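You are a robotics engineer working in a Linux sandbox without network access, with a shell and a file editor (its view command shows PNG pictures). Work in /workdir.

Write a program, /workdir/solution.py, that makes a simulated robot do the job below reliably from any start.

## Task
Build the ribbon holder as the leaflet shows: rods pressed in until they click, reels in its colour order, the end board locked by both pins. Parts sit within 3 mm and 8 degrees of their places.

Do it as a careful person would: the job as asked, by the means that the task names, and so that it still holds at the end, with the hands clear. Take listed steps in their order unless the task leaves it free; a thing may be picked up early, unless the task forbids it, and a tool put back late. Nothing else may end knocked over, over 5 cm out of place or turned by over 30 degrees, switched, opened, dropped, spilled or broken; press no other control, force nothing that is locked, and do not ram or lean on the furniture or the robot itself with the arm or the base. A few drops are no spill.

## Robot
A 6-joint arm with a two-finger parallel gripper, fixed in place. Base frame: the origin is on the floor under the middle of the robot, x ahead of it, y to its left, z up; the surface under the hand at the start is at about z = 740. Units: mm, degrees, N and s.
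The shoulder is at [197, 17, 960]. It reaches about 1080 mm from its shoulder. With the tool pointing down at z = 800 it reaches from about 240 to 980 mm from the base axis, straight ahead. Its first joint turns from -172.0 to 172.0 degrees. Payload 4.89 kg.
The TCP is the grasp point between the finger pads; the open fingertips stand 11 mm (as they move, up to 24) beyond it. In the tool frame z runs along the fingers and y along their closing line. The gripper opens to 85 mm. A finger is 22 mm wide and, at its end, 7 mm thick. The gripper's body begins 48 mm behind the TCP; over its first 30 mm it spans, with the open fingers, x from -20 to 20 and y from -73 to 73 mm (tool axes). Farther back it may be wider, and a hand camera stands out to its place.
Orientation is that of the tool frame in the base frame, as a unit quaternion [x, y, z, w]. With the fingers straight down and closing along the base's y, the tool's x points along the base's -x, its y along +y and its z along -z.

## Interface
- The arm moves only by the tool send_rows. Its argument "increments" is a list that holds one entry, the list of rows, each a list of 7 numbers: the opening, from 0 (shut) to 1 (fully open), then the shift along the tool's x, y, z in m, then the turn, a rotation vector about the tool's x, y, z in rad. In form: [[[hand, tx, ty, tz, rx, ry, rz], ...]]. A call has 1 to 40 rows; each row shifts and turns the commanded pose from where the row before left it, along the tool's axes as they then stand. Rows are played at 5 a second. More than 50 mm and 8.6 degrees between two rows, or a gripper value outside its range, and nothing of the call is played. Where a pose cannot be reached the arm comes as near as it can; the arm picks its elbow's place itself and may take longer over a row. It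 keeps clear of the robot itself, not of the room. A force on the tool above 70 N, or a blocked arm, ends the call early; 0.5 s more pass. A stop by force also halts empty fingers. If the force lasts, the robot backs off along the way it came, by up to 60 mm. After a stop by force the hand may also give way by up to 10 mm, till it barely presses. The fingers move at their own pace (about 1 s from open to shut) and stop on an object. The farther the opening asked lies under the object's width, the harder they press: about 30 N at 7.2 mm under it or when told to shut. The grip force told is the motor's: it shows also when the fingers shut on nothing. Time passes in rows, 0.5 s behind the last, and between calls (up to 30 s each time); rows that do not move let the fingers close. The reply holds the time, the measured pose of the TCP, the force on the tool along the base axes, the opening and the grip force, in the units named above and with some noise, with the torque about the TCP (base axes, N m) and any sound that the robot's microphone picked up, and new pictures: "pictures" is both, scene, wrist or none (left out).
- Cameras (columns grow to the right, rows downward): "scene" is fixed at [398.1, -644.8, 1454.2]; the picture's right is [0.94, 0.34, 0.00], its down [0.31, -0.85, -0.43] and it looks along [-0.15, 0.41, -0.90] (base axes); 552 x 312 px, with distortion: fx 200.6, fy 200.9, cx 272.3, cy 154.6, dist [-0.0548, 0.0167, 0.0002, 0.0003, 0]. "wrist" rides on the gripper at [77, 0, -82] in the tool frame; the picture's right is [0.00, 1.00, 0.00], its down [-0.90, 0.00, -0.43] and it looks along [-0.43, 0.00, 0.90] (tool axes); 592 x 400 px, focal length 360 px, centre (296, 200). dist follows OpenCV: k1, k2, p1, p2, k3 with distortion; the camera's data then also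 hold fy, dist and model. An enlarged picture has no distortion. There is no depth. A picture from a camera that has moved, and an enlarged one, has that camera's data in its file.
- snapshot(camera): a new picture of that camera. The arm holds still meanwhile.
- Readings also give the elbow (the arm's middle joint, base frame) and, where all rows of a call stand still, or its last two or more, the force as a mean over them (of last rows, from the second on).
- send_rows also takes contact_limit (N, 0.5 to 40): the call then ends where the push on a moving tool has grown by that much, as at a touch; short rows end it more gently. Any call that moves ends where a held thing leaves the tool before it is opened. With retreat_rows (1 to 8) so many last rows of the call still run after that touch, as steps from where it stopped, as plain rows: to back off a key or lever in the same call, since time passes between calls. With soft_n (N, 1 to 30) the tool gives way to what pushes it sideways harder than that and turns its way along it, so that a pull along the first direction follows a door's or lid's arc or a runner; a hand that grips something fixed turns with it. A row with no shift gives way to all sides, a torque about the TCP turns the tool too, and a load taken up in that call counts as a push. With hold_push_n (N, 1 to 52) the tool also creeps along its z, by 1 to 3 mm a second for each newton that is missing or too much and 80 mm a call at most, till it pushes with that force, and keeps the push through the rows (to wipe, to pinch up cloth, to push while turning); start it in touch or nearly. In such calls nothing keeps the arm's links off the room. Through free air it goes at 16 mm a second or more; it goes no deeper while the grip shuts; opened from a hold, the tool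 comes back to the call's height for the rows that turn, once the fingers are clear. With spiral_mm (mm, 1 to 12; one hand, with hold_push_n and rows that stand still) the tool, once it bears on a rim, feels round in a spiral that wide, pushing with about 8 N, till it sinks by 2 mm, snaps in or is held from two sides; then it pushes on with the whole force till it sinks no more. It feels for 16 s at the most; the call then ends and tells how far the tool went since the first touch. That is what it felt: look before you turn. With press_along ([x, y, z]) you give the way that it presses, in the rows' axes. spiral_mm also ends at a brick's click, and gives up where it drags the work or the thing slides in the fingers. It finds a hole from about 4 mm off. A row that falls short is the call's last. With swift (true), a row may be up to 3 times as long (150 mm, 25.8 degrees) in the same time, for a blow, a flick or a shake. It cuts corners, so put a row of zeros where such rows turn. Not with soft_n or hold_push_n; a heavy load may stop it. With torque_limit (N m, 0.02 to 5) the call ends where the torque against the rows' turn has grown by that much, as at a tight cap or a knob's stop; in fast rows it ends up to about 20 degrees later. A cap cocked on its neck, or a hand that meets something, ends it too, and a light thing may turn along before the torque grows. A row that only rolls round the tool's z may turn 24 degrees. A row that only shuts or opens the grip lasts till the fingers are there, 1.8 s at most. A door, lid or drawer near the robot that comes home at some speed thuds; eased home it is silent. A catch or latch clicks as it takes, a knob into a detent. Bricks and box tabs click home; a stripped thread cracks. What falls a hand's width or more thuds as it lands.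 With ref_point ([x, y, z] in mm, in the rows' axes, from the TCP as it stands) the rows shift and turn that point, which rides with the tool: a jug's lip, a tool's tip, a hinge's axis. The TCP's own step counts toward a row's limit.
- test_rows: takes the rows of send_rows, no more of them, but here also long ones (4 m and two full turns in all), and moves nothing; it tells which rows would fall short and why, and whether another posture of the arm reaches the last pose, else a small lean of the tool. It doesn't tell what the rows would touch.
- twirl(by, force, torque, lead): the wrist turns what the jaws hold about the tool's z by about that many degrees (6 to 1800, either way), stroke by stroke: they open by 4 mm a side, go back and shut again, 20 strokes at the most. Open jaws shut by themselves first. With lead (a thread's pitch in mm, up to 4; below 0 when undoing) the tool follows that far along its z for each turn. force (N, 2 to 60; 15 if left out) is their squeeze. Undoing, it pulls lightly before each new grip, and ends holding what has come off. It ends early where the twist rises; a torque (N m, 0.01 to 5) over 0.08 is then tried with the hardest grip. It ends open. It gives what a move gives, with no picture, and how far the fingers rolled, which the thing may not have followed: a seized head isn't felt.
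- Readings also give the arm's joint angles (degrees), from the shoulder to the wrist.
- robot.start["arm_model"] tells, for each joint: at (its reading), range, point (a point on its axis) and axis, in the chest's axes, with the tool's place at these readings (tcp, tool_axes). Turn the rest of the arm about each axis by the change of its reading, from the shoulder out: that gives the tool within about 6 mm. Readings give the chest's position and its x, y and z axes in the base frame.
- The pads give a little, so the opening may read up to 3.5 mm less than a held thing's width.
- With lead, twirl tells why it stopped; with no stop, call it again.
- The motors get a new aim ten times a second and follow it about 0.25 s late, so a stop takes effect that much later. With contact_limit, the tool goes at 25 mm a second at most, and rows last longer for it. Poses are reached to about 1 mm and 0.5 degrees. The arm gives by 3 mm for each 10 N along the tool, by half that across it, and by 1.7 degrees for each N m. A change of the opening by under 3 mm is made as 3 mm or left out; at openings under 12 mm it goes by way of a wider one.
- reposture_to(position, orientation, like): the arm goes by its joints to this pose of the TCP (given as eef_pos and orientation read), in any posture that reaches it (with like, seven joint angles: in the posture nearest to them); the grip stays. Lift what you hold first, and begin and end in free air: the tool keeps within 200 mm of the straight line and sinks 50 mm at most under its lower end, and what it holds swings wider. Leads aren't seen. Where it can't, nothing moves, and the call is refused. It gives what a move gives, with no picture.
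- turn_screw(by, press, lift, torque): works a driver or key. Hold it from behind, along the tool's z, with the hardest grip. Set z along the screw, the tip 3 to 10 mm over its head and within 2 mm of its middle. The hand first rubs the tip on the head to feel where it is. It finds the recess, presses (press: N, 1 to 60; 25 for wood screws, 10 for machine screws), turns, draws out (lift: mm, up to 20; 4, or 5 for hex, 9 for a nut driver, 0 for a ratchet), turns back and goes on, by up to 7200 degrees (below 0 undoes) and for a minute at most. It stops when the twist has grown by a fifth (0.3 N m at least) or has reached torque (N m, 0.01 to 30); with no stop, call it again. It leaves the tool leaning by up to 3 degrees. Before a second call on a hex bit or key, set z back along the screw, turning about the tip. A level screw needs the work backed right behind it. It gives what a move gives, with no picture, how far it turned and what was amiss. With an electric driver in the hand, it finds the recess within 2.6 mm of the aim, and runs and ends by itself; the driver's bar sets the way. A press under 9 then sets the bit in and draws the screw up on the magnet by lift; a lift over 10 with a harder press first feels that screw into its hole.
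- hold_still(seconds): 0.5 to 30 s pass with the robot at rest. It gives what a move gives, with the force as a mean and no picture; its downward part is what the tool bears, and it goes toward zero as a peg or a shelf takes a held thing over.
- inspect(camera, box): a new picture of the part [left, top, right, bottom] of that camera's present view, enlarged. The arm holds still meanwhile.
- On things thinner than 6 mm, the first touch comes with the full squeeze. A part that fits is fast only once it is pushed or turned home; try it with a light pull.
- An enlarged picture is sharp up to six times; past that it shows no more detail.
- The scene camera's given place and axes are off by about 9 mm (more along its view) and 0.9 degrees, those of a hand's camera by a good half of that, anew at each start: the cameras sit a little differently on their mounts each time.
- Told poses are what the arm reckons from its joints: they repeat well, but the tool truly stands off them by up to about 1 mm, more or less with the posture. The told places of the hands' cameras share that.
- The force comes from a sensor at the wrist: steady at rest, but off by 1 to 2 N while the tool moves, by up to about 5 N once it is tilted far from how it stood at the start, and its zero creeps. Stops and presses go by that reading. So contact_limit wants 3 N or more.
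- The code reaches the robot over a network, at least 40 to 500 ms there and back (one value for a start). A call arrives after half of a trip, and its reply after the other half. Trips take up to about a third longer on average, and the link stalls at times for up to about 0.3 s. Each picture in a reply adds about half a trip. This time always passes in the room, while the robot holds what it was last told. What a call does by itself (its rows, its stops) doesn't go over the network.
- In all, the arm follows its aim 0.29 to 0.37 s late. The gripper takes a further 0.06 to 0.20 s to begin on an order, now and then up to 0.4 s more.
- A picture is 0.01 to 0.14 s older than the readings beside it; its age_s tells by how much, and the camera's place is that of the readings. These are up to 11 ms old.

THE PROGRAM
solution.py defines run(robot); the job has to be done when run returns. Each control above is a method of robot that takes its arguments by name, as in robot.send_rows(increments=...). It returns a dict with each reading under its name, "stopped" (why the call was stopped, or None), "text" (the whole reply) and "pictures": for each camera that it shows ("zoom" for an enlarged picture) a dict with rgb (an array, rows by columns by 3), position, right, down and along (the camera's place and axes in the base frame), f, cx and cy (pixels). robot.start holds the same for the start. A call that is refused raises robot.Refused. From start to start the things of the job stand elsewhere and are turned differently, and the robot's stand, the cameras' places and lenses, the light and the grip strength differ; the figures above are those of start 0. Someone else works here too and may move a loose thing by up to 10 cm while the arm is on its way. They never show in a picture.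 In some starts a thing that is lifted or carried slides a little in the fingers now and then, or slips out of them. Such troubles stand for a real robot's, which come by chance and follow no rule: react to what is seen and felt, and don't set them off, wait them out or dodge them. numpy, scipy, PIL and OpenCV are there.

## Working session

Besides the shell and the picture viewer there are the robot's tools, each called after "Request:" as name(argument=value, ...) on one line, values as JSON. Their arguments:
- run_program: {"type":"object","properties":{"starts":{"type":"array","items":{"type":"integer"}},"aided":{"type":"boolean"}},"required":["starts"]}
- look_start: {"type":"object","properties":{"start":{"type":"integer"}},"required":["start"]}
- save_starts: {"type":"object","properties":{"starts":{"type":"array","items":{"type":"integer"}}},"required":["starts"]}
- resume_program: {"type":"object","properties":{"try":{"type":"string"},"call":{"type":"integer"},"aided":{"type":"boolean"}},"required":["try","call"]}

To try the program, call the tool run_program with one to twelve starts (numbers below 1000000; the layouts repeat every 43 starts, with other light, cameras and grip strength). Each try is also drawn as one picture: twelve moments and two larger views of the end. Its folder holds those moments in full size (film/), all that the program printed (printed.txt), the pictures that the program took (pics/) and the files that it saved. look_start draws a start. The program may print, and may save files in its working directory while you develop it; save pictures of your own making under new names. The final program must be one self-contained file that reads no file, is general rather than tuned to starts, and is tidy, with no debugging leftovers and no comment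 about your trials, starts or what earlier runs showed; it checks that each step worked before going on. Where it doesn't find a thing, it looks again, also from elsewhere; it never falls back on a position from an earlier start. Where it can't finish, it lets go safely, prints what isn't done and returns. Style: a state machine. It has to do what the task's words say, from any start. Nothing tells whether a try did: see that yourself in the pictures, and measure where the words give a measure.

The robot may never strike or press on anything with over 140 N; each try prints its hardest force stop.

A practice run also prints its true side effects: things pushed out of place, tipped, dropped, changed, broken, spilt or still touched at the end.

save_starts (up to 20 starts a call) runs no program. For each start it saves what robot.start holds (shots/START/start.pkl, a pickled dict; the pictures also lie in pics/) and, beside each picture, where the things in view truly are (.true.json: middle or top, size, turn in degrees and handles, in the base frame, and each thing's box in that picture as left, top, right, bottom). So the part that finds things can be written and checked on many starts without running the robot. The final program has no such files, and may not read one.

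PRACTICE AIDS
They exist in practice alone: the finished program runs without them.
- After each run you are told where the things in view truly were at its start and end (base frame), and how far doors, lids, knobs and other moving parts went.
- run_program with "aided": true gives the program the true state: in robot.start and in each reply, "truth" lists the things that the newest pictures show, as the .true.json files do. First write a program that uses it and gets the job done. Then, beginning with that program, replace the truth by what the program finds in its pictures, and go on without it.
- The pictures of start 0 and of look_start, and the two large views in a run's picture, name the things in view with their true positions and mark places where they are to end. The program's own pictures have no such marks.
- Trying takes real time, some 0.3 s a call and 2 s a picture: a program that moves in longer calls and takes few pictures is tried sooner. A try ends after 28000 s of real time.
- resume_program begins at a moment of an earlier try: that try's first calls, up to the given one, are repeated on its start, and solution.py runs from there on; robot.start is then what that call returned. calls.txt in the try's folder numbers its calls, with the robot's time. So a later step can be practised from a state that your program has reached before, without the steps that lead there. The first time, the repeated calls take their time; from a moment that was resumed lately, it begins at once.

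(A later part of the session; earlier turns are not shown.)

```bash
cd /workdir && for s in 30 73 15 0 39; do echo == $s $(grep -c refused runs/028_start$s/trace.txt); grep -A300 "locate end board" runs/028_start$s/trace.txt | grep -v "refused\|next_step\|confirm True" | cut -c1-190 | head -$([ $s = 30 ] && echo 60 || echo 9); done
```

```text
== 30 29
[103s c78] locate end board
[107s c86] approach end board
     grasp mounts 12 30 tcp [450.8 -40.3  92. ] z [-0.2 -1.7 -9.8] y [-10.    0.9   0. ]
[110s c97] take end board
     rows 10 lim 5 tcp [450.9 -40.8  93.3] off None F [ 0.1 -0.1  0.7] w 30.4  []
     rows 6 lim 20 tcp [450.8 -40.9 115.4] off [395.7  -7.1  20.5] F [-0.   0.2 -0.6] w 12.1  []
[118s c101] carry end board
     measure 0.76 shift [-5.  -0.4 14.3] turn [ 0.2 -8.8  0.2] holder [-0.5 -0.6 -0.3] w 11.7 true-est [ 0.4  0.1 -3.7] tilt 4
     measure 0.78 shift [ 0.1 -0.2  1. ] turn [ 0.2 -0.3  0.3] holder [-0.2 -0.5 -0.5] w 11.7 true-est [ 0.8  0.  -2.7] tilt 5
[133s c108] fit_board end board
     rows 15 lim 4 tcp [137.7 -10.6 111. ] off [26.7  0.7  4.1] F [-0.3 -0.1 -0.9] w 11.7 stopped in row 6: the force on the tool changed by as much as was aske []
     rows 8 lim 10 tcp [111.5 -11.8 111.2] off [ 0.5 -0.5  0.2] F [ 0.5 -1.2 -0.4] w 0.0 stopped in row 8: the held thing left the tool; the commanded pose is  []
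   EXC Slipped stopped in row 8: the held thing left the tool; the commanded pose is now the measured one 
[143s c115] after_slip end board
     rows 10 lim 15 tcp [111.4 -11.9 155.4] off None F [-0.1 -0.8 -0.7] w 0.0  []
[148s c117] check end board
     proud None true-est [21.5 -3.6  0.2] tilt 14
     proud None true-est [21.5 -3.6  0.2] tilt 14
[154s c121] search end board
     discover board white (array([132.7,  -3.1,  50. ]), 3, array([ 54. , -13.1,  13.9])) true-est [-0.2 -0.5  0.1] tilt 14
[165s c127] locate end board
[170s c129] approach end board
     grasp mounts 12 30 tcp [122.8  -0.5  90. ] z [ 2.4 -0.6 -9.7] y [ 9.4 -2.3  2.4]
[175s c131] take end board
     rows 10 lim 5 tcp [122.4  -0.5  89.6] off None F [-0.4 -0.1  0.6] w 29.9  []
     rows 6 lim 20 tcp [119.3  -2.  103.9] off [18.7 -4.  14.3] F [  4.6  -6.4 -14.9] w 12.1  []
[182s c135] carry end board
     rows 30 lim None tcp [169.9  -0.  150.7] off [57.6 -0.7 59.3] F [-0.6 -0.3 -0.5] w 0.0 stopped in row 23: the held thing left the tool; the commanded pose is []
   EXC Slipped stopped in row 23: the held thing left the tool; the commanded pose is now the measured one 
[188s c137] after_slip end board
     rows 10 lim 15 tcp [170.   -0.  195.4] off None F [ 0.5 -0.5 -0.2] w 0.0  []
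[192s c139] search end board
     discover board white (array([234.8, -87.7,  22.2]), 3, array([-10.8,  -0.8,  56.3])) true-est [-0.8 -0.4  0.8] tilt 85
[203s c145] locate end board
[209s c147] approach end board
     grasp NOTE pinch 72 85 tcp [243.6 -81.9  29.5] z [-5.8 -4.1 -7.1] y [ 5.  -8.6  0.9]
[212s c149] take end board
     rows 10 lim 5 tcp [242.9 -82.   30. ] off None F [-0.1 -0.1  1. ] w 85.1  []
     rows 6 lim 20 tcp [242.5 -80.3  51.4] off [122.8 -86.2  -6.2] F [ 0.4 -0.7 -1.1] w 71.9  []
[220s c153] put_down end board
     measure 0.74 shift [-0.5 -0.5  0.6] turn [ 0.3 -0.2 -0.6] holder [ 0.  0. -0.] w 71.9 true-est [-0.  -0.6  0.3] tilt 90
     rows 20 lim 4 tcp [ 186.2 -156.4   90.8] off [  79.5 -160.1   28.4] F [-0.6  0.2  1. ] w 71.9 stopped in row 16: the force on the tool changed by as much as was ask []
[239s c162] locate end board
[242s c164] approach end board
     grasp mounts 12 30 tcp [ 169.9 -182.1   95.6] z [ 4.8  5.2 -7.1] y [-7.4  6.7 -0. ]
[245s c166] take end board
     rows 10 lim 5 tcp [ 169.8 -182.1   95.3] off None F [-0.  -1.2 -0.4] w 29.9  []
     rows 6 lim 20 tcp [ 169.9 -181.9  117.5] off [  81.9 -156.5   50.5] F [-0.9 -0.4 -1.9] w 12.1  []
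[253s c170] carry end board
     measure 0.86 shift [ 1.9 -0.4 -0. ] turn [ 0.  -0.3  0.2] holder [-0.1 -0.7 -0.3] w 12.1 true-est [-0.2 -0.6  2.2] tilt 0
[267s c176] fit_board end board
     rows 15 lim 4 tcp [137.5 -18.9  81.1] off [26.3  0.4 -1.4] F [-0.1 -0.5 -0.6] w 12.1 stopped in row 11: the force on the tool changed by as much as was ask []
     rows 8 lim 10 tcp [110.4 -18.7  81.2] off [-0.8  0.6  0.2] F [ 1.  -0.6 -1.2] w 12.1  []
[279s c183] let_go end board
[283s c186] check end board
     proud -0.2 true-est [-0.5 -0.5  0.2] tilt 0
[287s c188] finish 
     rows 7 lim 10 tcp [117.1  -0.4 200.7] off None F [-0.2 -0.1 -1. ] w 19.6  []
[289s c189] report 
cpu 17.140316388
== 73 31
[114s c78] locate end board
[119s c86] approach end board
     grasp mounts 12 30 tcp [451.6 -39.2  92.9] z [-0.2 -1.6 -9.9] y [-10.    0.9   0. ]
[128s c99] take end board
     rows 10 lim 5 tcp [450.8 -39.7  93.3] off None F [ 0.1 -0.2 -0. ] w 30.4  []
     rows 6 lim 20 tcp [450.8 -39.8 115.2] off [394.2  -5.2  21.2] F [ 0.1 -0.6 -1. ] w 11.9  []
[136s c103] carry end board
     measure 0.76 shift [ 0.4 -0.4  0. ] turn [-0.  -0.1  0. ] holder [-0.3  0.2 -0.8] w 11.9 true-est [ 0.  -0.9  1.2] tilt 1
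[149s c108] fit_board end board
== 15 18
[98s c64] locate end board
[103s c72] approach end board
     grasp mounts 12 30 tcp [492.5  11.2  87.8] z [-2.  -4.6 -8.6] y [-9.1  4.1 -0. ]
[108s c86] take end board
     rows 10 lim 5 tcp [492.6  11.1  88.2] off None F [0.2 0.3 0.1] w 30.4  []
     rows 6 lim 20 tcp [492.3  10.7 109.7] off [432.   38.   18.6] F [-0.  -0.1 -1.1] w 12.0  []
[116s c90] carry end board
     measure 0.87 shift [0.1 0.2 0.9] turn [ 0.2 -0.4 -0.3] holder [-0.5 -1.2 -0.5] w 12.0 true-est [0.4 0.9 1.5] tilt 1
[122s c93] fit_board end board
== 0 33
[97s c62] locate end board
[101s c70] approach end board
     grasp mounts 12 30 tcp [452.3 -58.4  90.8] z [-0.1 -4.9 -8.7] y [-10.    0.4  -0.1]
[107s c99] take end board
     rows 10 lim 5 tcp [452.  -58.4  90.4] off None F [0.4 1.  0.8] w 30.2  []
     rows 6 lim 20 tcp [452.1 -58.3 112.6] off [395.7 -32.6  22.6] F [1.4 2.1 0.2] w 11.9  []
[115s c103] carry end board
     measure 0.88 shift [ 0.1 -0.5  1.1] turn [-0.4 -0.6  0.2] holder [-0.3  0.7 -0.4] w 11.9 true-est [-0.8  0.8  0.4] tilt 1
[123s c108] fit_board end board
== 39 7
[107s c64] locate end board
[110s c66] approach end board
     grasp mounts 12 30 tcp [450.9 -31.4  92.6] z [ 0.5 -1.7 -9.8] y [-9.6 -2.8  0. ]
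[115s c75] take end board
     rows 10 lim 5 tcp [451.  -30.6  91.8] off None F [-0.   0.   1.1] w 30.4  []
     rows 6 lim 20 tcp [451.  -31.2 114.3] off [397.3   1.9  21.2] F [-0.3 -0.  -1. ] w 12.0  []
[123s c79] carry end board
     measure 0.77 shift [-0.2  0.2  0.5] turn [ 0.2 -0.1 -0.3] holder [-0.8 -0.7 -0.2] w 12.0 true-est [1.2 0.4 0.2] tilt 0
[132s c84] fit_board end board
```

```bash
cd /workdir && ls && ls src tmp runs && wc -l src/*.py && cat build.sh mkdrop.sh
```

```text
__pycache__
build.sh
devlib.py
mkdrop.sh
odd.py
pics
runs
sheet.py
shots
solution.py
src
src_v1
src_v2
src_v3
start0
tmp
runs:
002_start1
005_start7
006_start7
007_start7
008_start7
009_start7
010_start0
010_start11
010_start14
010_start2
010_start22
010_start28
010_start29
010_start36
010_start4
010_start6
010_start8
010_start9
011_start0
012_start0
013_start0
014_start0
015_start7
016_start2
016_start4
016_start7
017_start7
018_start7
019_start1
019_start2
019_start3
019_start5
019_start6
019_start8
020_start6
021_start0
021_start10
021_start11
021_start12
021_start13
021_start14
021_start15
021_start16
021_start6
021_start9
022_start10
022_start17
022_start18
022_start19
022_start20
022_start21
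022_start22
022_start23
022_start24
022_start25
022_start26
022_start27
023_start10
023_start28
023_start29
023_start31
023_start34
023_start35
023_start36
023_start37
024_start10
024_start28
024_start29
024_start30
024_start31
024_start32
024_start33
024_start34
024_start38
024_start39
024_start40
024_start41
025_start28
025_start29
025_start30
025_start31
025_start34
025_start35
026_start30
027_start15
027_start30
028_start0
028_start15
028_start30
028_start33
028_start39
028_start73

src:
a_geom.py
b_parts.py
c_arm.py
d_sight.py
e_find.py
f_room.py
g_holds.py
h_job.py

tmp:
Q.json
a.png
b.png
c1.py
c1b.py
c1c.py
c2.py
c3.py
c4.py
c5.py
c6.py
cal0.pkl
cal11.pkl
cal14.pkl
cal2.pkl
cal22.pkl
cal28.pkl
cal29.pkl
cal36.pkl
cal4.pkl
cal6.pkl
cal8.pkl
cal9.pkl
collect.py
core.py
dev.py
dims.py
dims2.py
drop.py
drop_now.py
drops.py
ds.py
e1.py
e1_o.txt
e1_reel.txt
e2.py
e3.py
j1.py
lay.py
m1.py
m2.py
m3.py
m4.py
m5.py
m6.py
o.png
o1.txt
o2.png
o2.txt
o_board.png
o_pin.png
o_reel.png
o_rod.png
plan.png
probe.py
r1.py
r2.py
res.pkl
stats.py
t.py
tail.py
tri.py
v.png
v1.py
v10.py
v11.py
v12.py
v2.py
v3.py
v4.py
v5.py
v6.py
v7.py
v8.py
v9.py
x0.py
x1.py
   165 src/a_geom.py
   187 src/b_parts.py
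   172 src/c_arm.py
   263 src/d_sight.py
   347 src/e_find.py
   175 src/f_room.py
   162 src/g_holds.py
   520 src/h_job.py
  1991 total
#!/bin/bash
# usage: build.sh [extra files]  -> solution.py
cd /workdir; cat src/[a-y]_*.py "$@" > solution.py; python3 -m py_compile solution.py
#!/bin/bash
# usage: mkdrop.sh "('rod','pin')" "{'rod':1}" quick
sed -e "s/ONLY_, DROPS_/$1, $2/; s/QUICK_/$3/" tmp/drop.py > tmp/drop_now.py
./build.sh tmp/tail.py tmp/drop_now.py
```

```bash
cd /workdir && cat src/a_geom.py src/b_parts.py src/c_arm.py
```

```text
from functools import lru_cache
from itertools import chain, islice, product

import cv2
import numpy as np
from scipy.ndimage import distance_transform_edt
from scipy.spatial.transform import Rotation

UP = np.array([0.0, 0.0, 1.0])
TABLE_Z = 740.0


# ---------------------------------------------------------------- geometry

def unit(v):
    v = np.asarray(v, float)
    return v / np.maximum(np.linalg.norm(v, axis=-1, keepdims=True), 1e-12)


def turn(rotvec):
    return Rotation.from_rotvec(rotvec).as_matrix()


def rotvec_of(R):
    return Rotation.from_matrix(R).as_rotvec()


def rot_x(deg):
    c, s = np.cos(np.radians(deg)), np.sin(np.radians(deg))
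    return np.array([[1, 0, 0], [0, c, -s], [0, s, c]])


def rot_y(deg):
    c, s = np.cos(np.radians(deg)), np.sin(np.radians(deg))
    return np.array([[c, 0, s], [0, 1, 0], [-s, 0, c]])


def rot_z(deg):
    c, s = np.cos(np.radians(deg)), np.sin(np.radians(deg))
    return np.array([[c, -s, 0], [s, c, 0], [0, 0, 1]])


def wrap(deg):
    return (deg + 180.0) % 360.0 - 180.0


def heading(v):
    return np.degrees(np.arctan2(v[1], v[0]))


def angle_between(a, b):
    return np.degrees(np.arccos(np.clip(unit(a) @ unit(b), -1, 1)))


def squared(axis, toward):
    """Axes with x along axis and z as near to toward as can be."""
    y = unit(np.cross(toward, axis))
    return np.c_[axis, y, np.cross(axis, y)]


def grid(*axes):
    return np.stack(np.meshgrid(*axes, indexing="ij"), -1).reshape(-1, len(axes)).astype(float)


class Pose:
    """A rigid frame: origin p and axes R (as columns)."""

    def __init__(self, p=(0, 0, 0), R=None):
        self.p = np.array(p, float)
        self.R = np.eye(3) if R is None else np.array(R, float)

    def __mul__(self, other):
        return Pose(self.p + self.R @ other.p, self.R @ other.R)

    def inv(self):
        return Pose(-self.R.T @ self.p, self.R.T)

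    def at(self, points):
        return np.asarray(points, float) @ self.R.T + self.p

    def local(self, points):
        return (np.asarray(points, float) - self.p) @ self.R

    def shifted(self, shift):
        return Pose(self.p + shift, self.R)

    def toward(self, other, share):
        return Pose(self.p + share * (other.p - self.p), self.R @ turn(share * rotvec_of(self.R.T @ other.R)))

    def gap(self, other):
        """Distance and angle to another pose."""
        return np.linalg.norm(other.p - self.p), np.degrees(np.linalg.norm(rotvec_of(self.R.T @ other.R)))

    def near(self, other, distance, angle):
        return bool(np.all(np.less_equal(self.gap(other), (distance, angle))))


class Box:
    def __init__(self, low, high):
        self.middle, self.half = np.add(high, low) / 2.0, np.subtract(high, low) / 2.0

    def distance(self, points):
        q = np.abs(points - self.middle) - self.half
        return np.linalg.norm(np.maximum(q, 0), axis=-1) + np.minimum(q.max(-1), 0)

    def corners(self):
        return self.middle + self.half * grid((-1, 1), (-1, 1), (-1, 1))


class Drum:
    """A cylinder round the x axis."""

    def __init__(self, start, end, radius):
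        self.middle, self.half, self.radius = (start + end) / 2.0, (end - start) / 2.0, radius

    def distance(self, points):
        a = np.abs(points[..., 0] - self.middle) - self.half
        b = np.hypot(points[..., 1], points[..., 2]) - self.radius
        return np.hypot(np.maximum(a, 0), np.maximum(b, 0)) + np.minimum(np.maximum(a, b), 0)

    def corners(self):
        side, t = grid((-1, 1), np.arange(16) * np.pi / 8).T
        return np.c_[self.middle + side * self.half, self.radius * np.cos(t), self.radius * np.sin(t)]


class Wedge:
    """A convex outline in y and z, drawn out along x to either side."""

    def __init__(self, outline, half):
        self.outline, self.half = np.array(outline, float), half
        self.normals = unit((np.roll(self.outline, -1, 0) - self.outline)[:, ::-1] * (1, -1))

    def distance(self, points):
        a = np.abs(points[..., 0]) - self.half
        b = (points[..., 1:] @ self.normals.T - (self.outline * self.normals).sum(1)).max(-1)
        return np.hypot(np.maximum(a, 0), np.maximum(b, 0)) + np.minimum(np.maximum(a, b), 0)

    def corners(self):
        return np.array([(x, y, z) for x in (-self.half, self.half) for y, z in self.outline])


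class Body:
    """Solids placed in the room."""

    def __init__(self, solids, pose):
        self.solids, self.pose = solids, pose
        corners = pose.at(np.concatenate([solid.corners() for solid in solids]))
        self.low, self.high = corners.min(0) - 1, corners.max(0) + 1

    def distance(self, points):
        points = self.pose.local(points)
        return np.min([solid.distance(points) for solid in self.solids], axis=0)


def distance_to(bodies, points, limit=30.0):
    """The distance of each point to the nearest body, told up to the limit."""
    flat = points.reshape(-1, 3)
    nearest = np.full(len(flat), limit)
    if len(flat):
        low, high = flat.min(0) - limit, flat.max(0) + limit
        for body in bodies:
            if np.all(body.low < high) and np.all(body.high > low):
                near = np.all((flat > body.low - limit) & (flat < body.high + limit), 1)
                nearest[near] = np.minimum(nearest[near], body.distance(flat[near]))
    return nearest.reshape(points.shape[:-1])


# ---------------------------------------------------------------- the parts
# Holder frame: the origin is on the table under the middle of the upright's inner face,
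# x runs along the rods to their free ends and z points up. Round parts lie along their x.

PLATE_TOP, PLATE_END, HALF_WIDTH, UPRIGHT_TOP = 14.0, 156.0, 78.0, 86.0
ROD_Y, ROD_Z, ROD_END = 38.0, 52.0, 124.0
PIN_X, PIN_Y = 127.0, 62.0
BOARD_X = 111.0
BOARD_OUTLINE = np.array([(-78, -36), (78, -36), (78, 16), (72, 30), (58, 36), (-58, 36), (-72, 30), (-78, 16)], float)

# The leaflet's steps 3 to 9: colour, width, side of the holder, middle along the rod.
REELS = (("purple", 34, 1, 17.8), ("orange", 34, 1, 52.4), ("pink", 34, 1, 87.0),
         ("red", 25, -1, 13.5), ("yellow", 25, -1, 39.4), ("green", 25, -1, 65.4), ("blue", 25, -1, 91.4))

SMOOTH, CREASE, RIM = 0, 1, 2


def lathe(profile, creases=(), sides=48):
    """Edges of a turned part, as rows (start, end, normal on either side, outward, kind)."""
    t = np.linspace(0, 2 * np.pi, sides + 1)
    ring = np.c_[0 * t, np.cos(t), np.sin(t)]
    radial, axis = unit(ring[:-1] + ring[1:]), np.array([1.0, 0, 0])
    normals = [unit((r0 - r1) * axis + (x1 - x0) * radial) for (x0, r0), (x1, r1) in zip(profile, profile[1:])]
    edges = []
    for k, (x, r) in enumerate(profile[:-1]):
        here, there = x * axis + r * ring, profile[k + 1][0] * axis + profile[k + 1][1] * ring
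        for i in range(sides):
            n = normals[k][i]
            edges.append((here[i], there[i], normals[k][i - 1], n, n, SMOOTH))
            if k > 0:
                m = normals[k - 1][i]
                edges.append((here[i], here[i + 1], m, n, m + n, CREASE if k in creases else SMOOTH))
    return edges


def prism(outline, start, end, skip=lambda a, b: False):
    """Edges of a board whose outline in y and z is drawn out along x."""
    axis, edges = np.array([1.0, 0, 0]), []
    corners = np.c_[np.zeros(len(outline)), outline]
    sides = np.roll(corners, -1, 0) - corners
    normals = unit(np.cross(sides, axis))
    for i, corner in enumerate(corners):
        n, m = normals[i], normals[i - 1]
        edges.append((corner + start * axis, corner + end * axis, m, n, m + n, CREASE))
        for x, face in ((start, -axis), (end, axis)):
            edges.append((corner + x * axis, corner + sides[i] + x * axis, face, n, face + n, CREASE))
    return [edge for edge in edges if not skip(edge[0], edge[1])]


def rim(centre, normal, radius, kind=RIM, sides=24):
    """Edges round a hole in a flat face."""
    normal = np.array(normal, float)
    a = np.array([0.0, 1, 0])
    t = np.linspace(0, 2 * np.pi, sides + 1)[:, None]
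    ring = radius * (np.cos(t) * a + np.sin(t) * np.cross(normal, a))
    return [(centre + p, centre + q, normal, normal, -p, kind) for p, q in zip(ring, ring[1:])]


def skin(start, end, radius, woven):
    """Spots over a cylinder's faces and wall: points, normals, areas and whether each is ribbon."""
    spots, axis = [], np.array([1.0, 0, 0])
    for t in np.arange(16) * np.pi / 8:
        out = np.array([0, np.cos(t), np.sin(t)])
        for x, side in ((start, -1), (end, 1)):
            spots += [(x * axis + share * radius * out, side * axis, radius / 4, 0) for share in (0.5, 0.85)]
        spots += [(x * axis + 0.95 * radius * out, out, (end - start) / 4, woven) for x in np.linspace(start + 3, end - 3, 4)]
    return [np.array(column) for column in zip(*spots)]


class Shape:
    """What a thing looks like (edges and colour) and the room that it takes (solids)."""

    def __init__(self, kind, colour, edges, solids, skin=None, edge_colour=None):
        self.kind, self.colour, self.solids, self.skin = kind, colour, solids, skin
        self.edge_colour = edge_colour or colour
        self.start, self.end, self.left, self.right, self.outward, self.style = (
            np.array(column, float) for column in zip(*edges))
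        self.corners = np.unique(np.round(np.r_[self.start, self.end], 2), axis=0)
        self.extremes = np.concatenate([solid.corners() for solid in solids])
        self.radius = self.corners[:, 1].max()

    def at(self, pose):
        return Body(self.solids, pose)

    def bottom(self, pose):
        return pose.at(self.extremes)[:, 2].min()


def holder_shape():
    plate = np.array([(-78, 0), (78, 0), (78, PLATE_TOP), (-78, PLATE_TOP)], float)
    edges = prism(plate, 0, PLATE_END, lambda a, b: a[0] == b[0] == 0)
    edges += prism(BOARD_OUTLINE + (0, 50), -18, 0, lambda a, b: a[2] == b[2] == PLATE_TOP)
    for side in (-1, 1):
        edges += rim((PIN_X, side * PIN_Y, PLATE_TOP), UP, 6.05) + rim((0, side * ROD_Y, ROD_Z), (1, 0, 0), 6.7)
    solids = [Box((-18, -78, 0), (PLATE_END, 78, PLATE_TOP)), Box((-18, -78, 0), (0, 78, 66)),
              Box((-18, -70, 0), (0, 70, 80)), Box((-18, -58, 0), (0, 58, UPRIGHT_TOP)),
              Box((42, -101, 0), (66, 101, 4))]
    return Shape("holder", "white", edges, solids)


def board_shape():
    edges = prism(BOARD_OUTLINE, -6, 6)
    for x, y in grid((-6, 6), (-ROD_Y, ROD_Y)):
        edges += rim((x, y, 2), (np.sign(x), 0, 0), 9.0)
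    return Shape("board", "white", edges, [Wedge(BOARD_OUTLINE, 6)])


def reel_shape(colour, width):
    h = width / 2.0
    inner = h - 1.2
    edges = lathe([(-h, 0), (-h, 27), (-inner, 27), (-inner, 26.9)], (1,)) + lathe([(-inner, 25.5), (inner, 25.5)])
    edges += lathe([(inner, 26.9), (inner, 27), (h, 27), (h, 0)], (2,))
    for side in (-1, 1):
        edges += rim((side * h, 0, 0), (side, 0, 0), 9.0, CREASE)
    solids = [Drum(-h, h, 25.5), Drum(-h, -inner, 27), Drum(inner, h, 27)]
    return Shape("reel", colour, edges, solids, skin(-h, h, 27, 1))


def leaflet_shape():
    """A folded card: y points to its back, the printed side leans from its foot to the ridge."""
    outline = np.array([(-96, 0), (96, 0), RIDGE], float)
    return Shape("leaflet", "white", prism(outline, -210, 210), [Wedge(outline, 210)])


RIDGE = (30.0, 265.0)
LEAFLET = leaflet_shape()
HOLDER = holder_shape()
BOARD = board_shape()
ROD = Shape("rod", "pale wood",
            lathe([(-68.5, 0), (-68.5, 3.3), (-67.3, 4.5), (-55.5, 4.5), (-55.5, 6), (65, 6), (68.5, 4), (68.5, 0)]),
            [Drum(-67.5, -55.5, 4.5), Drum(-55.5, 65, 6), Drum(65, 68.5, 4)])
PIN = Shape("pin", "red",
            lathe([(-10.5, 0), (-10.5, 7.95), (10, 7.95), (11.3, 8.95), (17.2, 8.95), (21.5, 5), (21.5, 0)]),
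            [Drum(-21.5, -10.5, 4), Drum(-10.5, 11.3, 7.95), Drum(11.3, 17.2, 8.95), Drum(17.2, 21.5, 5)],
            skin(-10.5, 18, 8, 0), "glossy red")


# ---------------------------------------------------------------- the hand

CAMERA = Pose((77, 0, -82), np.array([[0, 1, 0], [-0.9027, 0, -0.4302], [-0.4302, 0, 0.9027]]).T)
FULL_OPENING = 85.0


def fingertip(opening):
    """How far the fingertips stand beyond the TCP."""
    return np.sqrt(57.5 ** 2 - (opening / 2 - 5.65) ** 2) - 33.0


def finger_pieces(opening):
    """The convex pieces of both fingers, each as two rectangles (half x, y from, y to, z) to loft between."""
    y, z = opening / 2.0, fingertip(opening)
    knuckle_y, knuckle_z = np.interp(opening, (12, 54, 85), (58, 64, 66)), np.interp(opening, (12, 54, 85), (-72, -82, -93))
    link_y, link_z = y + 7 + (6.2 - y) * 0.35, z - 44.5 + (-38.5 - z) * 0.35
    pieces = [((11, y, y + 7.5, z), (11, y, y + 7.5, z - 38)),
              ((7.5, y + 7, y + 13.5, z - 6), (12, y + 1, y + 26, z - 38)),
              ((13.5, y + 1, y + 27, z - 38), (13.5, y + 1, y + 31, z - 52)),
              ((13.5, y + 1, y + 14, z - 40), (17.5, link_y - 8, link_y + 8, link_z)),
              ((17.5, link_y - 8, link_y + 8, link_z), (19.5, 6, 21, -88)),
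              ((13.5, y + 17, y + 32, z - 50), (14, knuckle_y - 8, knuckle_y + 7, knuckle_z - 5))]
    return pieces + [tuple((h, -b, -a, z) for h, a, b, z in piece) for piece in pieces]


def loft(piece, counts):
    """Points through a lofted piece."""
    s, t, u = grid(*(np.linspace(0, 1, n) for n in counts)).T
    half, low, high, z = np.outer(piece[0], 1 - u) + np.outer(piece[1], u)
    return np.c_[half * (2 * s - 1), low + (high - low) * t, z]


@lru_cache(maxsize=64)
def hand_points(opening):
    """Points over the fingers, palm, camera and wrist, in the tool frame."""
    points = [loft(piece, (4, 2, 9) if k % 6 < 2 else (4, 2, 5)) for k, piece in enumerate(finger_pieces(opening))]
    points.append(loft(((15, -20, 20, -49), (19, -44, 44, -90)), (3, 6, 4)))
    points.append(grid((-59, -47, -35), (-18, 0, 18), (-86, -108, -130)))
    points.append(grid((-15, 0, 15), (-16, 0, 16), (0, -14, -28)) @ rot_y(-25.5).T + (77, 0, -84))
    t = np.radians(np.arange(0, 360, 20))
    for radius, z in ((38, -100), (39, -125), (46, -150), (48, -180), (62, -205), (62, -245), (62, -295)):
        points.append(np.c_[radius * np.cos(t), radius * np.sin(t), z + 0 * t])
    return np.concatenate(points)


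def hand_down(yaw, pitch=0.0):
    """Tool axes with the fingers down and the camera facing the heading yaw; a pitch lowers the camera."""
    return rot_z(yaw) @ np.diag([-1.0, 1, -1]) @ rot_y(-pitch)


# ---------------------------------------------------------------- the arm

class Kinematics:
    """Tells from the arm's model whether, and with which joint angles, a pose is reached."""

    JOINTS = [0, 1, 3, 4, 5, 6]
    SPARE = np.array([[4, 4, 14, 6, 8, 4], [4, 4, 5, 6, 8, 4]])

    def __init__(self, start):
        model = start["arm_model"]
        chest = Pose(start["chest position"], np.array(start["chest axes"], float).T)
        self.at = np.array(model["at"], float)[self.JOINTS]
        self.points = chest.at(np.array(model["point"], float)[self.JOINTS])
        self.axes = unit(np.array(model["axis"], float)[self.JOINTS] @ chest.R.T)
        self.tool = chest * Pose(model["tcp"], np.array(model["tool_axes"], float).T)
        low, high = np.array(model["range"], float)[self.JOINTS].T
        self.low, self.high = low + self.SPARE[0], high - self.SPARE[1]
        self.centre = self.points[0] * (1, 1, 0)

    def forward(self, angles):
        R, p, points, axes = np.eye(3), np.zeros(3), [], []
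        for point, axis, step in zip(self.points, self.axes, turn(self.axes * np.radians(angles - self.at)[:, None])):
            points.append(R @ point + p)
            axes.append(R @ axis)
            R, p = R @ step, p + R @ (point - step @ point)
        return Pose(p, R) * self.tool, np.array(points), np.array(axes)

    def solve(self, goal):
        """Joint angles for a tool pose, in the arm's usual posture, or None where it is out of reach."""
        swing = wrap(heading(goal.p - self.centre) - heading(self.tool.p - self.centre))
        roll = heading(goal.R[:, 1]) - heading(self.tool.R[:, 1])
        angles = self.at + (swing, 0, 0, 0, 0, swing - roll)
        for _ in range(20):
            pose, points, axes = self.forward(angles)
            error = np.r_[goal.p - pose.p, 300 * rotvec_of(goal.R @ pose.R.T)]
            if np.linalg.norm(error) < 1.0:
                angles[[0, 5]] = wrap(angles[[0, 5]])
                return angles if np.all((angles >= self.low) & (angles <= self.high)) else None
            J = np.c_[np.cross(axes, pose.p - points), 300 * axes].T
            step = np.degrees(np.linalg.solve(J.T @ J + 25 * np.eye(6), J.T @ error))
            angles += step * min(1.0, 20.0 / np.abs(step).max())
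        return None

    def links(self, angles):
        """Points along the middle of the forearm and the wrist."""
        elbow, first, second, third = self.forward(angles)[1][2:]
        return np.r_[np.linspace(elbow, first, 8), np.linspace(first, second, 4), np.linspace(second, third, 3)]


class Bumped(Exception):
    """A move through free air ended early."""


class Slipped(Exception):
    """The held part has left the fingers."""


class Arm:
    """Turns poses into rows and keeps track of the commanded pose."""

    def __init__(self, robot):
        self.robot = robot
        self.kinematics = Kinematics(robot.start)
        self.read(robot.start)
        self.aim, self.agreed = self.pose, 1
        self.opening = min(self.width, FULL_OPENING)
        self.held_width = None

    def read(self, reply):
        self.reply = reply
        self.pose = Pose(reply["eef_pos"], Rotation.from_quat(reply["orientation"]).as_matrix())
        self.width = float(reply["gripper_width"])
        self.force = np.array(reply["ft_force"], float)
        self.stopped = reply.get("stopped")
        self.heard = " ".join(line for line in reply["text"].splitlines() if line.startswith("heard"))

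    def steps(self, start, goal, pace):
        distance, angle = start.gap(goal)
        count = int(np.ceil(max(distance / pace, angle / 7.5, 1e-6)))
        return [start.toward(goal, (k + 1) / count) for k in range(count)]

    def rows(self, poses):
        rows = [np.r_[self.opening / FULL_OPENING, here.local(there.p) / 1000, rotvec_of(here.R.T @ there.R)]
                for here, there in zip([self.aim] + poses, poses)]
        return [np.round(rows, 7).tolist()]

    def allows(self, poses):
        """Asks the robot whether it can follow the poses without meeting itself."""
        poses = [pose for before, pose in zip([None] + poses, poses) if pose is not before]
        poses = [poses[k] for k in np.unique(np.linspace(len(poses) - 1, 0, 40).round().astype(int))]
        try:
            return not self.robot.test_rows(increments=self.rows(poses)).get("would fall short")
        except self.robot.Refused:
            return False

    def play(self, poses, rest=0, pictures="none", **options):
        """Sends one row for each pose. Returns False where the robot stopped early."""
        poses = list(poses) + [poses[-1]] * rest
        for first in range(0, len(poses), 40):
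            batch, last = poses[first:first + 40], first + 40 >= len(poses)
            self.read(self.robot.send_rows(increments=self.rows(batch), pictures=pictures if last else "none", **options))
            short = self.stopped or "out of reach" in self.reply["text"]
            self.aim, self.agreed = (self.pose, 1) if short else (batch[-1], self.agreed)
            if self.held_width is not None and self.width < self.held_width - 5.5:
                self.held_width = None
                raise Slipped()
            if short:
                return False
        return True

    def glide(self, poses, rest=0, pictures="none"):
        """Goes through free air."""
        if not self.play(poses, rest, pictures):
            raise Bumped()
        self.agreed += 1
        self.aim = self.aim.toward(self.pose, max(1.0 / self.agreed, 0.2) if self.aim.near(self.pose, 3, 2) else 1.0)

    def move(self, *waypoints, pace=20.0, rest=0, pictures="none"):
        """Goes through free air along straight lines, pausing at the corners."""
        poses, here = [], self.aim
        for goal in waypoints:
            poses += [here] * (2 if poses else 0) + self.steps(here, goal, pace)
            here = goal
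        self.glide(poses, rest, pictures)

    def trim(self, goal):
        """Goes to goal and makes up for what the arm then stands off it."""
        self.move(goal, rest=1)
        for _ in range(2):
            if not self.pose.near(goal, 0.4, 0.35):
                self.aim, self.agreed = self.pose, 1
                self.move(goal, rest=1)

    def swing(self, start, goal, pace):
        """Poses from start to goal that pass round the base and turn the hand the way its joint allows."""
        centre = self.kinematics.centre
        a, b = start.p - centre, goal.p - centre
        sweep = wrap(heading(b) - heading(a))
        yaw = wrap(heading(goal.R[:, 1]) - heading(start.R[:, 1]))
        first, last = self.kinematics.solve(start), self.kinematics.solve(goal)
        if first is not None and last is not None:
            allowed = (last[0] - first[0]) - (last[5] - first[5])
            yaw = allowed + wrap(yaw - allowed)
        level = Pose(goal.p, rot_z(-yaw) @ goal.R)
        distance, tilt = start.gap(level)
        round_base = np.hypot(*(a + b)[:2]) / 2 < 380 and abs(sweep) > 30
        if round_base:
            distance += np.radians(abs(sweep)) * np.hypot(*b[:2]) / 2
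        count = int(np.ceil(max(distance / pace, np.hypot(tilt, yaw) / 7.5, 1e-6)))
        poses = []
        for share in np.arange(1, count + 1) / count:
            pose = start.toward(level, share)
            if round_base:
                pose.p = centre + rot_z(sweep * share) @ (a + share * (rot_z(-sweep) @ b - a))
            poses.append(Pose(pose.p, rot_z(yaw * share) @ pose.R))
        return poses

    def feel(self, goal, limit, pace=5.0, pictures="none", **options):
        """Goes slowly straight to goal. Returns False where it met something first."""
        start = self.aim
        if self.play(self.steps(start, goal, pace), 1, pictures, contact_limit=limit, **options):
            return True
        if "on the row's line" in (self.stopped or ""):
            way = goal.p - start.p
            self.aim = start.toward(goal, (self.pose.p - start.p) @ way / max(way @ way, 1e-6))
        return False

    def grip(self, opening, pictures="none"):
        self.opening, self.held_width = float(np.clip(opening, 0, FULL_OPENING)), None
        self.play([self.aim], 1, pictures)
```

```bash
cd /workdir && cat src/d_sight.py
```

```text
# ---------------------------------------------------------------- pictures

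class Lens:
    """What is learnt about the hand camera: how it really sits, and its colour cast."""

    def __init__(self):
        self.mount = Pose()
        self.balance = np.ones(3, np.float32)


class Shot:
    """One picture of the hand camera."""

    def __init__(self, picture, tool, opening, lens):
        self.lens, self.tool, self.opening = lens, tool, opening
        U, _, V = np.linalg.svd(np.array([picture[name] for name in ("right", "down", "along")], float).T)
        self.told = Pose(tool.at(CAMERA.p), U @ V)
        self.f, self.centre = picture["f"], np.array([picture["cx"], picture["cy"]]) - 0.5
        self.rgb = cv2.GaussianBlur(np.asarray(picture["rgb"], np.float32), (0, 0), 0.8)
        self.size = np.array(self.rgb.shape[1::-1])
        self.colours = {}
        self.open_view = np.ones(self.rgb.shape[:2], np.uint8)
        for piece in finger_pieces(opening):
            hull = cv2.convexHull(np.clip(self.project(tool.at(loft(piece, (2, 2, 2)))), -5000, 5000).astype(np.int32))
            cv2.fillConvexPoly(self.open_view, hull, 0)
        self.open_view = cv2.erode(self.open_view, np.ones((5, 5), np.uint8))

    @property
    def camera(self):
        return self.told * self.lens.mount

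    def project(self, points):
        q = self.camera.local(points)
        return self.f * q[..., :2] / np.maximum(q[..., 2:], 1.0) + self.centre

    def rays(self, pixels):
        flat = (np.asarray(pixels, float) - self.centre) / self.f
        return np.concatenate([flat, np.ones_like(flat[..., :1])], -1) @ self.camera.R.T

    def on_level(self, pixels, z):
        rays, eye = self.rays(pixels), self.camera.p
        return eye + rays * (z - eye[2]) / np.minimum(rays[..., 2:], -1e-3)

    def scale(self, point):
        """Pixels to a millimetre at that point."""
        return self.f / max(self.camera.local(point)[2], 1.0)

    def sample(self, image, pixels):
        pixels = np.asarray(pixels, np.float32)
        flat = pixels.reshape(len(pixels), -1, 2)
        values = cv2.remap(image, flat[..., 0], flat[..., 1], cv2.INTER_LINEAR, borderMode=cv2.BORDER_REPLICATE)
        return values.reshape(pixels.shape[:-1] + image.shape[2:])

    def shows(self, pixels, border=3):
        inside = np.all((pixels > border) & (pixels < self.size - 1 - border), -1)
        column, row = np.clip(np.round(pixels), 0, self.size - 1).astype(int).T
        return inside & (self.open_view[row, column] > 0)

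    def colour(self, name):
        """How much each pixel is of that colour, from 0 to 1."""
        if name not in self.colours:
            hue, saturation, value = cv2.split(cv2.cvtColor(self.rgb * self.lens.balance, cv2.COLOR_RGB2HSV))
            self.colours[name] = likeness(name, hue, saturation, value).astype(np.float32)
        return self.colours[name]


def ramp(values, low, high):
    return np.clip((values - low) / (high - low), 0, 1)


# colour: middle hue, half range of the hue, least saturation
HUES = {"purple": (270, 22, 0.32), "orange": (18, 6.5, 0.66), "pink": (335, 13, 0.32), "red": (358, 10, 0.52),
        "yellow": (43, 7, 0.7), "green": (135, 35, 0.28), "blue": (224, 20, 0.35), "wood": (32, 12, 0.2),
        "glossy red": (0, 17, 0.22)}


def likeness(name, hue, saturation, value):
    if name == "white":
        return ramp(saturation, 0.34, 0.22) * ramp(value, 50, 90)
    if name == "bright white":
        return ramp(saturation, 0.17, 0.1) * ramp(value, 80, 110)
    if name == "pale wood":
        return 2.5 * np.log(value + 10) + 3 * likeness("wood", hue, saturation, value)
    middle, half, least = HUES[name]
    return (ramp(np.abs(wrap(hue - middle)), half + 3, half - 3) * ramp(saturation, least - 0.08, least + 0.08)
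            * ramp(value, 14, 30))


# ---------------------------------------------------------------- fitting a shape to pictures

class Matches:
    """Points of a shape (in its own frame) and the picture lines that they should lie on."""

    def __init__(self, shot, points, normals, targets, weights):
        self.shot, self.points, self.normals, self.targets, self.weights = shot, points, normals, targets, weights


def visible_edges(shot, shape, pose, others=(), count=180):
    """Evenly spread points of the edges that the shot shows: points, pixels, outward normals, is outline."""
    eye = pose.local(shot.camera.p)
    sight = unit(eye - shape.start)
    left, right = (shape.left * sight).sum(1), (shape.right * sight).sum(1)
    facing = np.minimum(left, right)
    outline = ((left * right <= 0) & (left != right)) | ((shape.style == RIM) & (facing > 0.25))
    chosen = np.flatnonzero(outline | ((shape.style == CREASE) & (facing > 0.15)))
    along = shot.project(pose.at(shape.end[chosen])) - shot.project(pose.at(shape.start[chosen]))
    lengths = np.minimum(np.linalg.norm(along, axis=1), 600) * np.where(shape.style[chosen] == RIM, 2.5, 1) + 1e-6
    ends = np.cumsum(lengths)
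    marks = (np.arange(count) + 0.5) / count * ends[-1]
    k = np.searchsorted(ends, marks)
    edge, share = chosen[k], 1 - (ends[k] - marks) / lengths[k]
    points = shape.start[edge] + share[:, None] * (shape.end[edge] - shape.start[edge])
    world = pose.at(points)
    pixels, normals = shot.project(world), unit(along[k][:, ::-1] * (1, -1))
    outward = shot.project(pose.at(points + 0.2 * unit(shape.outward[edge]))) - pixels
    normals *= np.where((outward * normals).sum(1) < 0, -1, 1)[:, None]
    depths = np.r_[1.5, 3, 5, np.arange(8, 110, 5.0)]
    to_eye = unit(shot.camera.p - world)[:, None] * depths[:, None]
    clear = distance_to([shape.at(pose), *others], world[:, None] + to_eye, 1.0).min(1) > -0.25
    backed = (shape.style[edge] == SMOOTH) & (shape.at(pose).distance(world[:, None] - to_eye[:, :8]).min(1) < -0.6)
    keep = clear & ~backed & shot.shows(pixels)
    return points[keep], pixels[keep], normals[keep], outline[edge][keep]


def find_edges(shot, colour, pixels, normals, outline, reach):
    """Offsets along the normals to the likeliest edges, and how plain each is (0 to 1)."""
    offsets = np.arange(-reach - 2.5, reach + 2.51, 0.5)
    lines = pixels[:, None] + normals[:, None] * offsets[:, None]
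    rgb, member = shot.sample(shot.rgb, lines), shot.sample(shot.colour(colour), lines)
    slope = np.linalg.norm(rgb[:, 2:] - rgb[:, :-2], axis=2)[:, 3:-3] / np.sqrt(rgb[:, 4:-4].mean(2) / 128 + 0.1)
    drop = np.clip(member[:, :-8] - member[:, 8:], -0.2, 1)
    fitting = np.where(outline[:, None], 0.25 + 0.75 * drop, 0.6)
    peak = (slope[:, 1:-1] >= slope[:, :-2]) & (slope[:, 1:-1] > slope[:, 2:])
    offsets = offsets[5:-5]
    score = np.minimum(slope, 40 + slope / 5)[:, 1:-1] * fitting[:, 1:-1] * np.exp(-0.5 * (offsets / reach) ** 2) * peak
    rows, k = np.arange(len(pixels)), score.argmax(1)
    a, b, c = slope[rows, k], slope[rows, k + 1], slope[rows, k + 2]
    found = offsets[k] + 0.25 * np.clip((a - c) / np.minimum(a - 2 * b + c, -1e-6), -1, 1)
    return found, ramp(b, 3, 9) * (score[rows, k] > 0) * np.clip(2 * fitting[rows, k + 1], 0.1, 1)


def match_edges(shot, shape, pose, others, reach):
    points, pixels, normals, outline = visible_edges(shot, shape, pose, others)
    if not len(points):
        return Matches(shot, points, normals, pixels, np.zeros(0))
    offsets, plain = find_edges(shot, shape.edge_colour, pixels, normals, outline, reach)
    return Matches(shot, points, normals, pixels + normals * offsets[:, None], plain * np.where(outline, 1, 0.5))


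class Guess:
    """A pose with how far it may be off: shifts (mm) along and turns (degrees) about the axes of basis."""

    def __init__(self, pose, shifts, turns, basis=np.eye(3)):
        self.pose, self.basis = pose, basis
        self.spread = np.r_[shifts, np.radians(turns)]


MOUNT_SPREAD = np.r_[7, 7, 7, np.radians([0.8, 0.8, 0.8])]


def improve(pose, guess, matches, slack, lens=None):
    """One robust least squares step on the pose and, with lens, on the camera's mount."""
    size = 6 if lens is None else 12
    off = np.r_[(pose.p - guess.pose.p) @ guess.basis, rotvec_of(pose.R @ guess.pose.R.T) @ guess.basis]
    spread = guess.spread
    if lens is not None:
        off, spread = np.r_[off, lens.mount.p, rotvec_of(lens.mount.R)], np.r_[spread, MOUNT_SPREAD]
    H, g = np.diag(1 / spread ** 2), off / spread ** 2
    for m in matches:
        camera, world = m.shot.camera, pose.at(m.points)
        q = camera.local(world)
        miss = ((m.shot.project(world) - m.targets) * m.normals).sum(1)
        pull = m.shot.f / q[:, 2:] * np.c_[m.normals, -(m.normals * q[:, :2]).sum(1) / q[:, 2]]
        in_room = pull @ camera.R.T
        J = np.c_[in_room @ guess.basis, np.cross(world - pose.p, in_room) @ guess.basis, -pull, np.cross(pull, q)][:, :size]
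        weights = m.weights / (1 + (miss / slack) ** 2) / slack ** 2 * min(1.0, 60.0 / max(len(miss), 1))
        H, g = H + (J.T * weights) @ J, g + (J.T * weights) @ miss
    step = -np.linalg.solve(H, g)
    if lens is not None:
        lens.mount = lens.mount * Pose(step[6:9], turn(step[9:]))
    return Pose(pose.p + guess.basis @ step[:3], turn(guess.basis @ step[3:6]) @ pose.R)


def fit_edges(shots, shape, guess, reaches, others=(), start=None, lens=None):
    """Draws the shape's edges on to those in the shots, searching less far each round."""
    pose = guess.pose if start is None else start
    for reach in reaches:
        matches = [match_edges(shot, shape, pose, others, reach) for shot in shots]
        for slack in (reach / 2, reach / 4, reach / 5):
            pose = improve(pose, guess, matches, max(slack, 0.4), lens)
    return pose


def support(shot, shape, pose, others=(), within=1.3):
    """The share of the shape's visible outline that the shot bears out, and the share that is in view."""
    _, pixels, normals, outline = visible_edges(shot, shape, pose, others)
    if outline.sum() < 8:
        return 0.0, 0.0
    offsets, plain = find_edges(shot, shape.edge_colour, pixels[outline], normals[outline], outline[outline], 2.5)
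    return float(np.mean(plain * (np.abs(offsets) < within))), len(pixels) / 180.0


# ---------------------------------------------------------------- finding the holder

def dark_spots(shot, level):
    """Places on a level where the picture shows a dark spot of a pin hole's size on white."""
    grey = shot.rgb.mean(2)
    width = int(18 * shot.f / (shot.camera.p[2] - level)) | 1
    around = cv2.morphologyEx(grey, cv2.MORPH_CLOSE, cv2.getStructuringElement(cv2.MORPH_ELLIPSE, (width, width)))
    _, _, stats, middles = cv2.connectedComponentsWithStats(((grey < 0.55 * around) & (around > 80)).astype(np.uint8))
    ring = 11 * np.c_[np.cos(np.arange(12) * np.pi / 6), np.sin(np.arange(12) * np.pi / 6), np.zeros(12)]
    spots = []
    for (_, _, w, h, area), middle in zip(stats[1:], middles[1:]):
        spot = shot.on_level(middle, level)
        across = 12 * shot.scale(spot)
        if 0.5 * across < max(w, h) < 1.5 * across and area > 0.45 * w * h:
            if shot.sample(shot.colour("white"), shot.project(spot + ring)).mean() > 0.7:
                spots.append(spot)
    return spots


def find_holder(shot):
    """The holder's pose from its two pin holes and its white plate, or None."""
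    spots = dark_spots(shot, TABLE_Z + PLATE_TOP)
    inside = grid(np.arange(70, 150, 10), np.arange(-48, 49, 12), [PLATE_TOP])
    outside = np.r_[grid(np.arange(90, 150, 10), (-96, 96), [0]), grid([170], np.arange(-60, 61, 15), [0])]
    best, best_support = None, 0.55
    for a in spots:
        for b in spots:
            if abs(np.linalg.norm(a - b) - 2 * PIN_Y) > 9:
                continue
            R = rot_z(heading(a - b) - 90)
            pose = Pose((a + b) / 2 - R @ (PIN_X, 0, PLATE_TOP), R)
            white = [shot.sample(shot.colour("white"), shot.project(pose.at(points))).mean() for points in (inside, outside)]
            if white[0] > 0.75 and white[1] < 0.5:
                pose = fit_edges([shot], HOLDER, Guess(pose, (8, 8, 8), (0.5, 0.5, 4)), (6, 4, 3, 2))
                share, _ = support(shot, HOLDER, pose)
                if share > best_support:
                    best, best_support = pose, share
    return best


def reel_bearing(picture, centre):
    """The heading, from the arm's base, at which the room camera sees most purple and pink, or None."""
    rgb = cv2.GaussianBlur(np.asarray(picture["rgb"], np.float32), (0, 0), 0.8)
    hue, saturation, value = cv2.split(cv2.cvtColor(rgb, cv2.COLOR_RGB2HSV))
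    rows, columns = np.nonzero((hue > 250) & (hue < 340) & (saturation > 0.3) & (value > 50))
    rays = (np.outer((columns - picture["cx"]) / picture["f"], picture["right"])
            + np.outer((rows - picture["cy"]) / picture["f"], picture["down"]) + picture["along"])
    rays = rays[rays[:, 2] < -0.1]
    points = picture["position"] + rays * (TABLE_Z + 40 - picture["position"][2]) / rays[:, 2:] - centre
    points = points[np.hypot(points[:, 0], points[:, 1]) < 1100]
    return float(np.median(heading(points.T))) if len(points) > 5 else None


def white_balance(shots, holder):
    """Gains that make the holder's plate grey."""
    plate = holder.at(grid(np.arange(40, 150, 10), np.arange(-48, 49, 12), [PLATE_TOP]))
    seen = np.concatenate([shot.sample(shot.rgb, shot.project(plate))[shot.shows(shot.project(plate))] for shot in shots])
    seen = seen[np.argsort(seen.max(1))[:len(seen) // 2]]
    return np.median(seen.mean(1, keepdims=True) / seen, axis=0).astype(np.float32)
```

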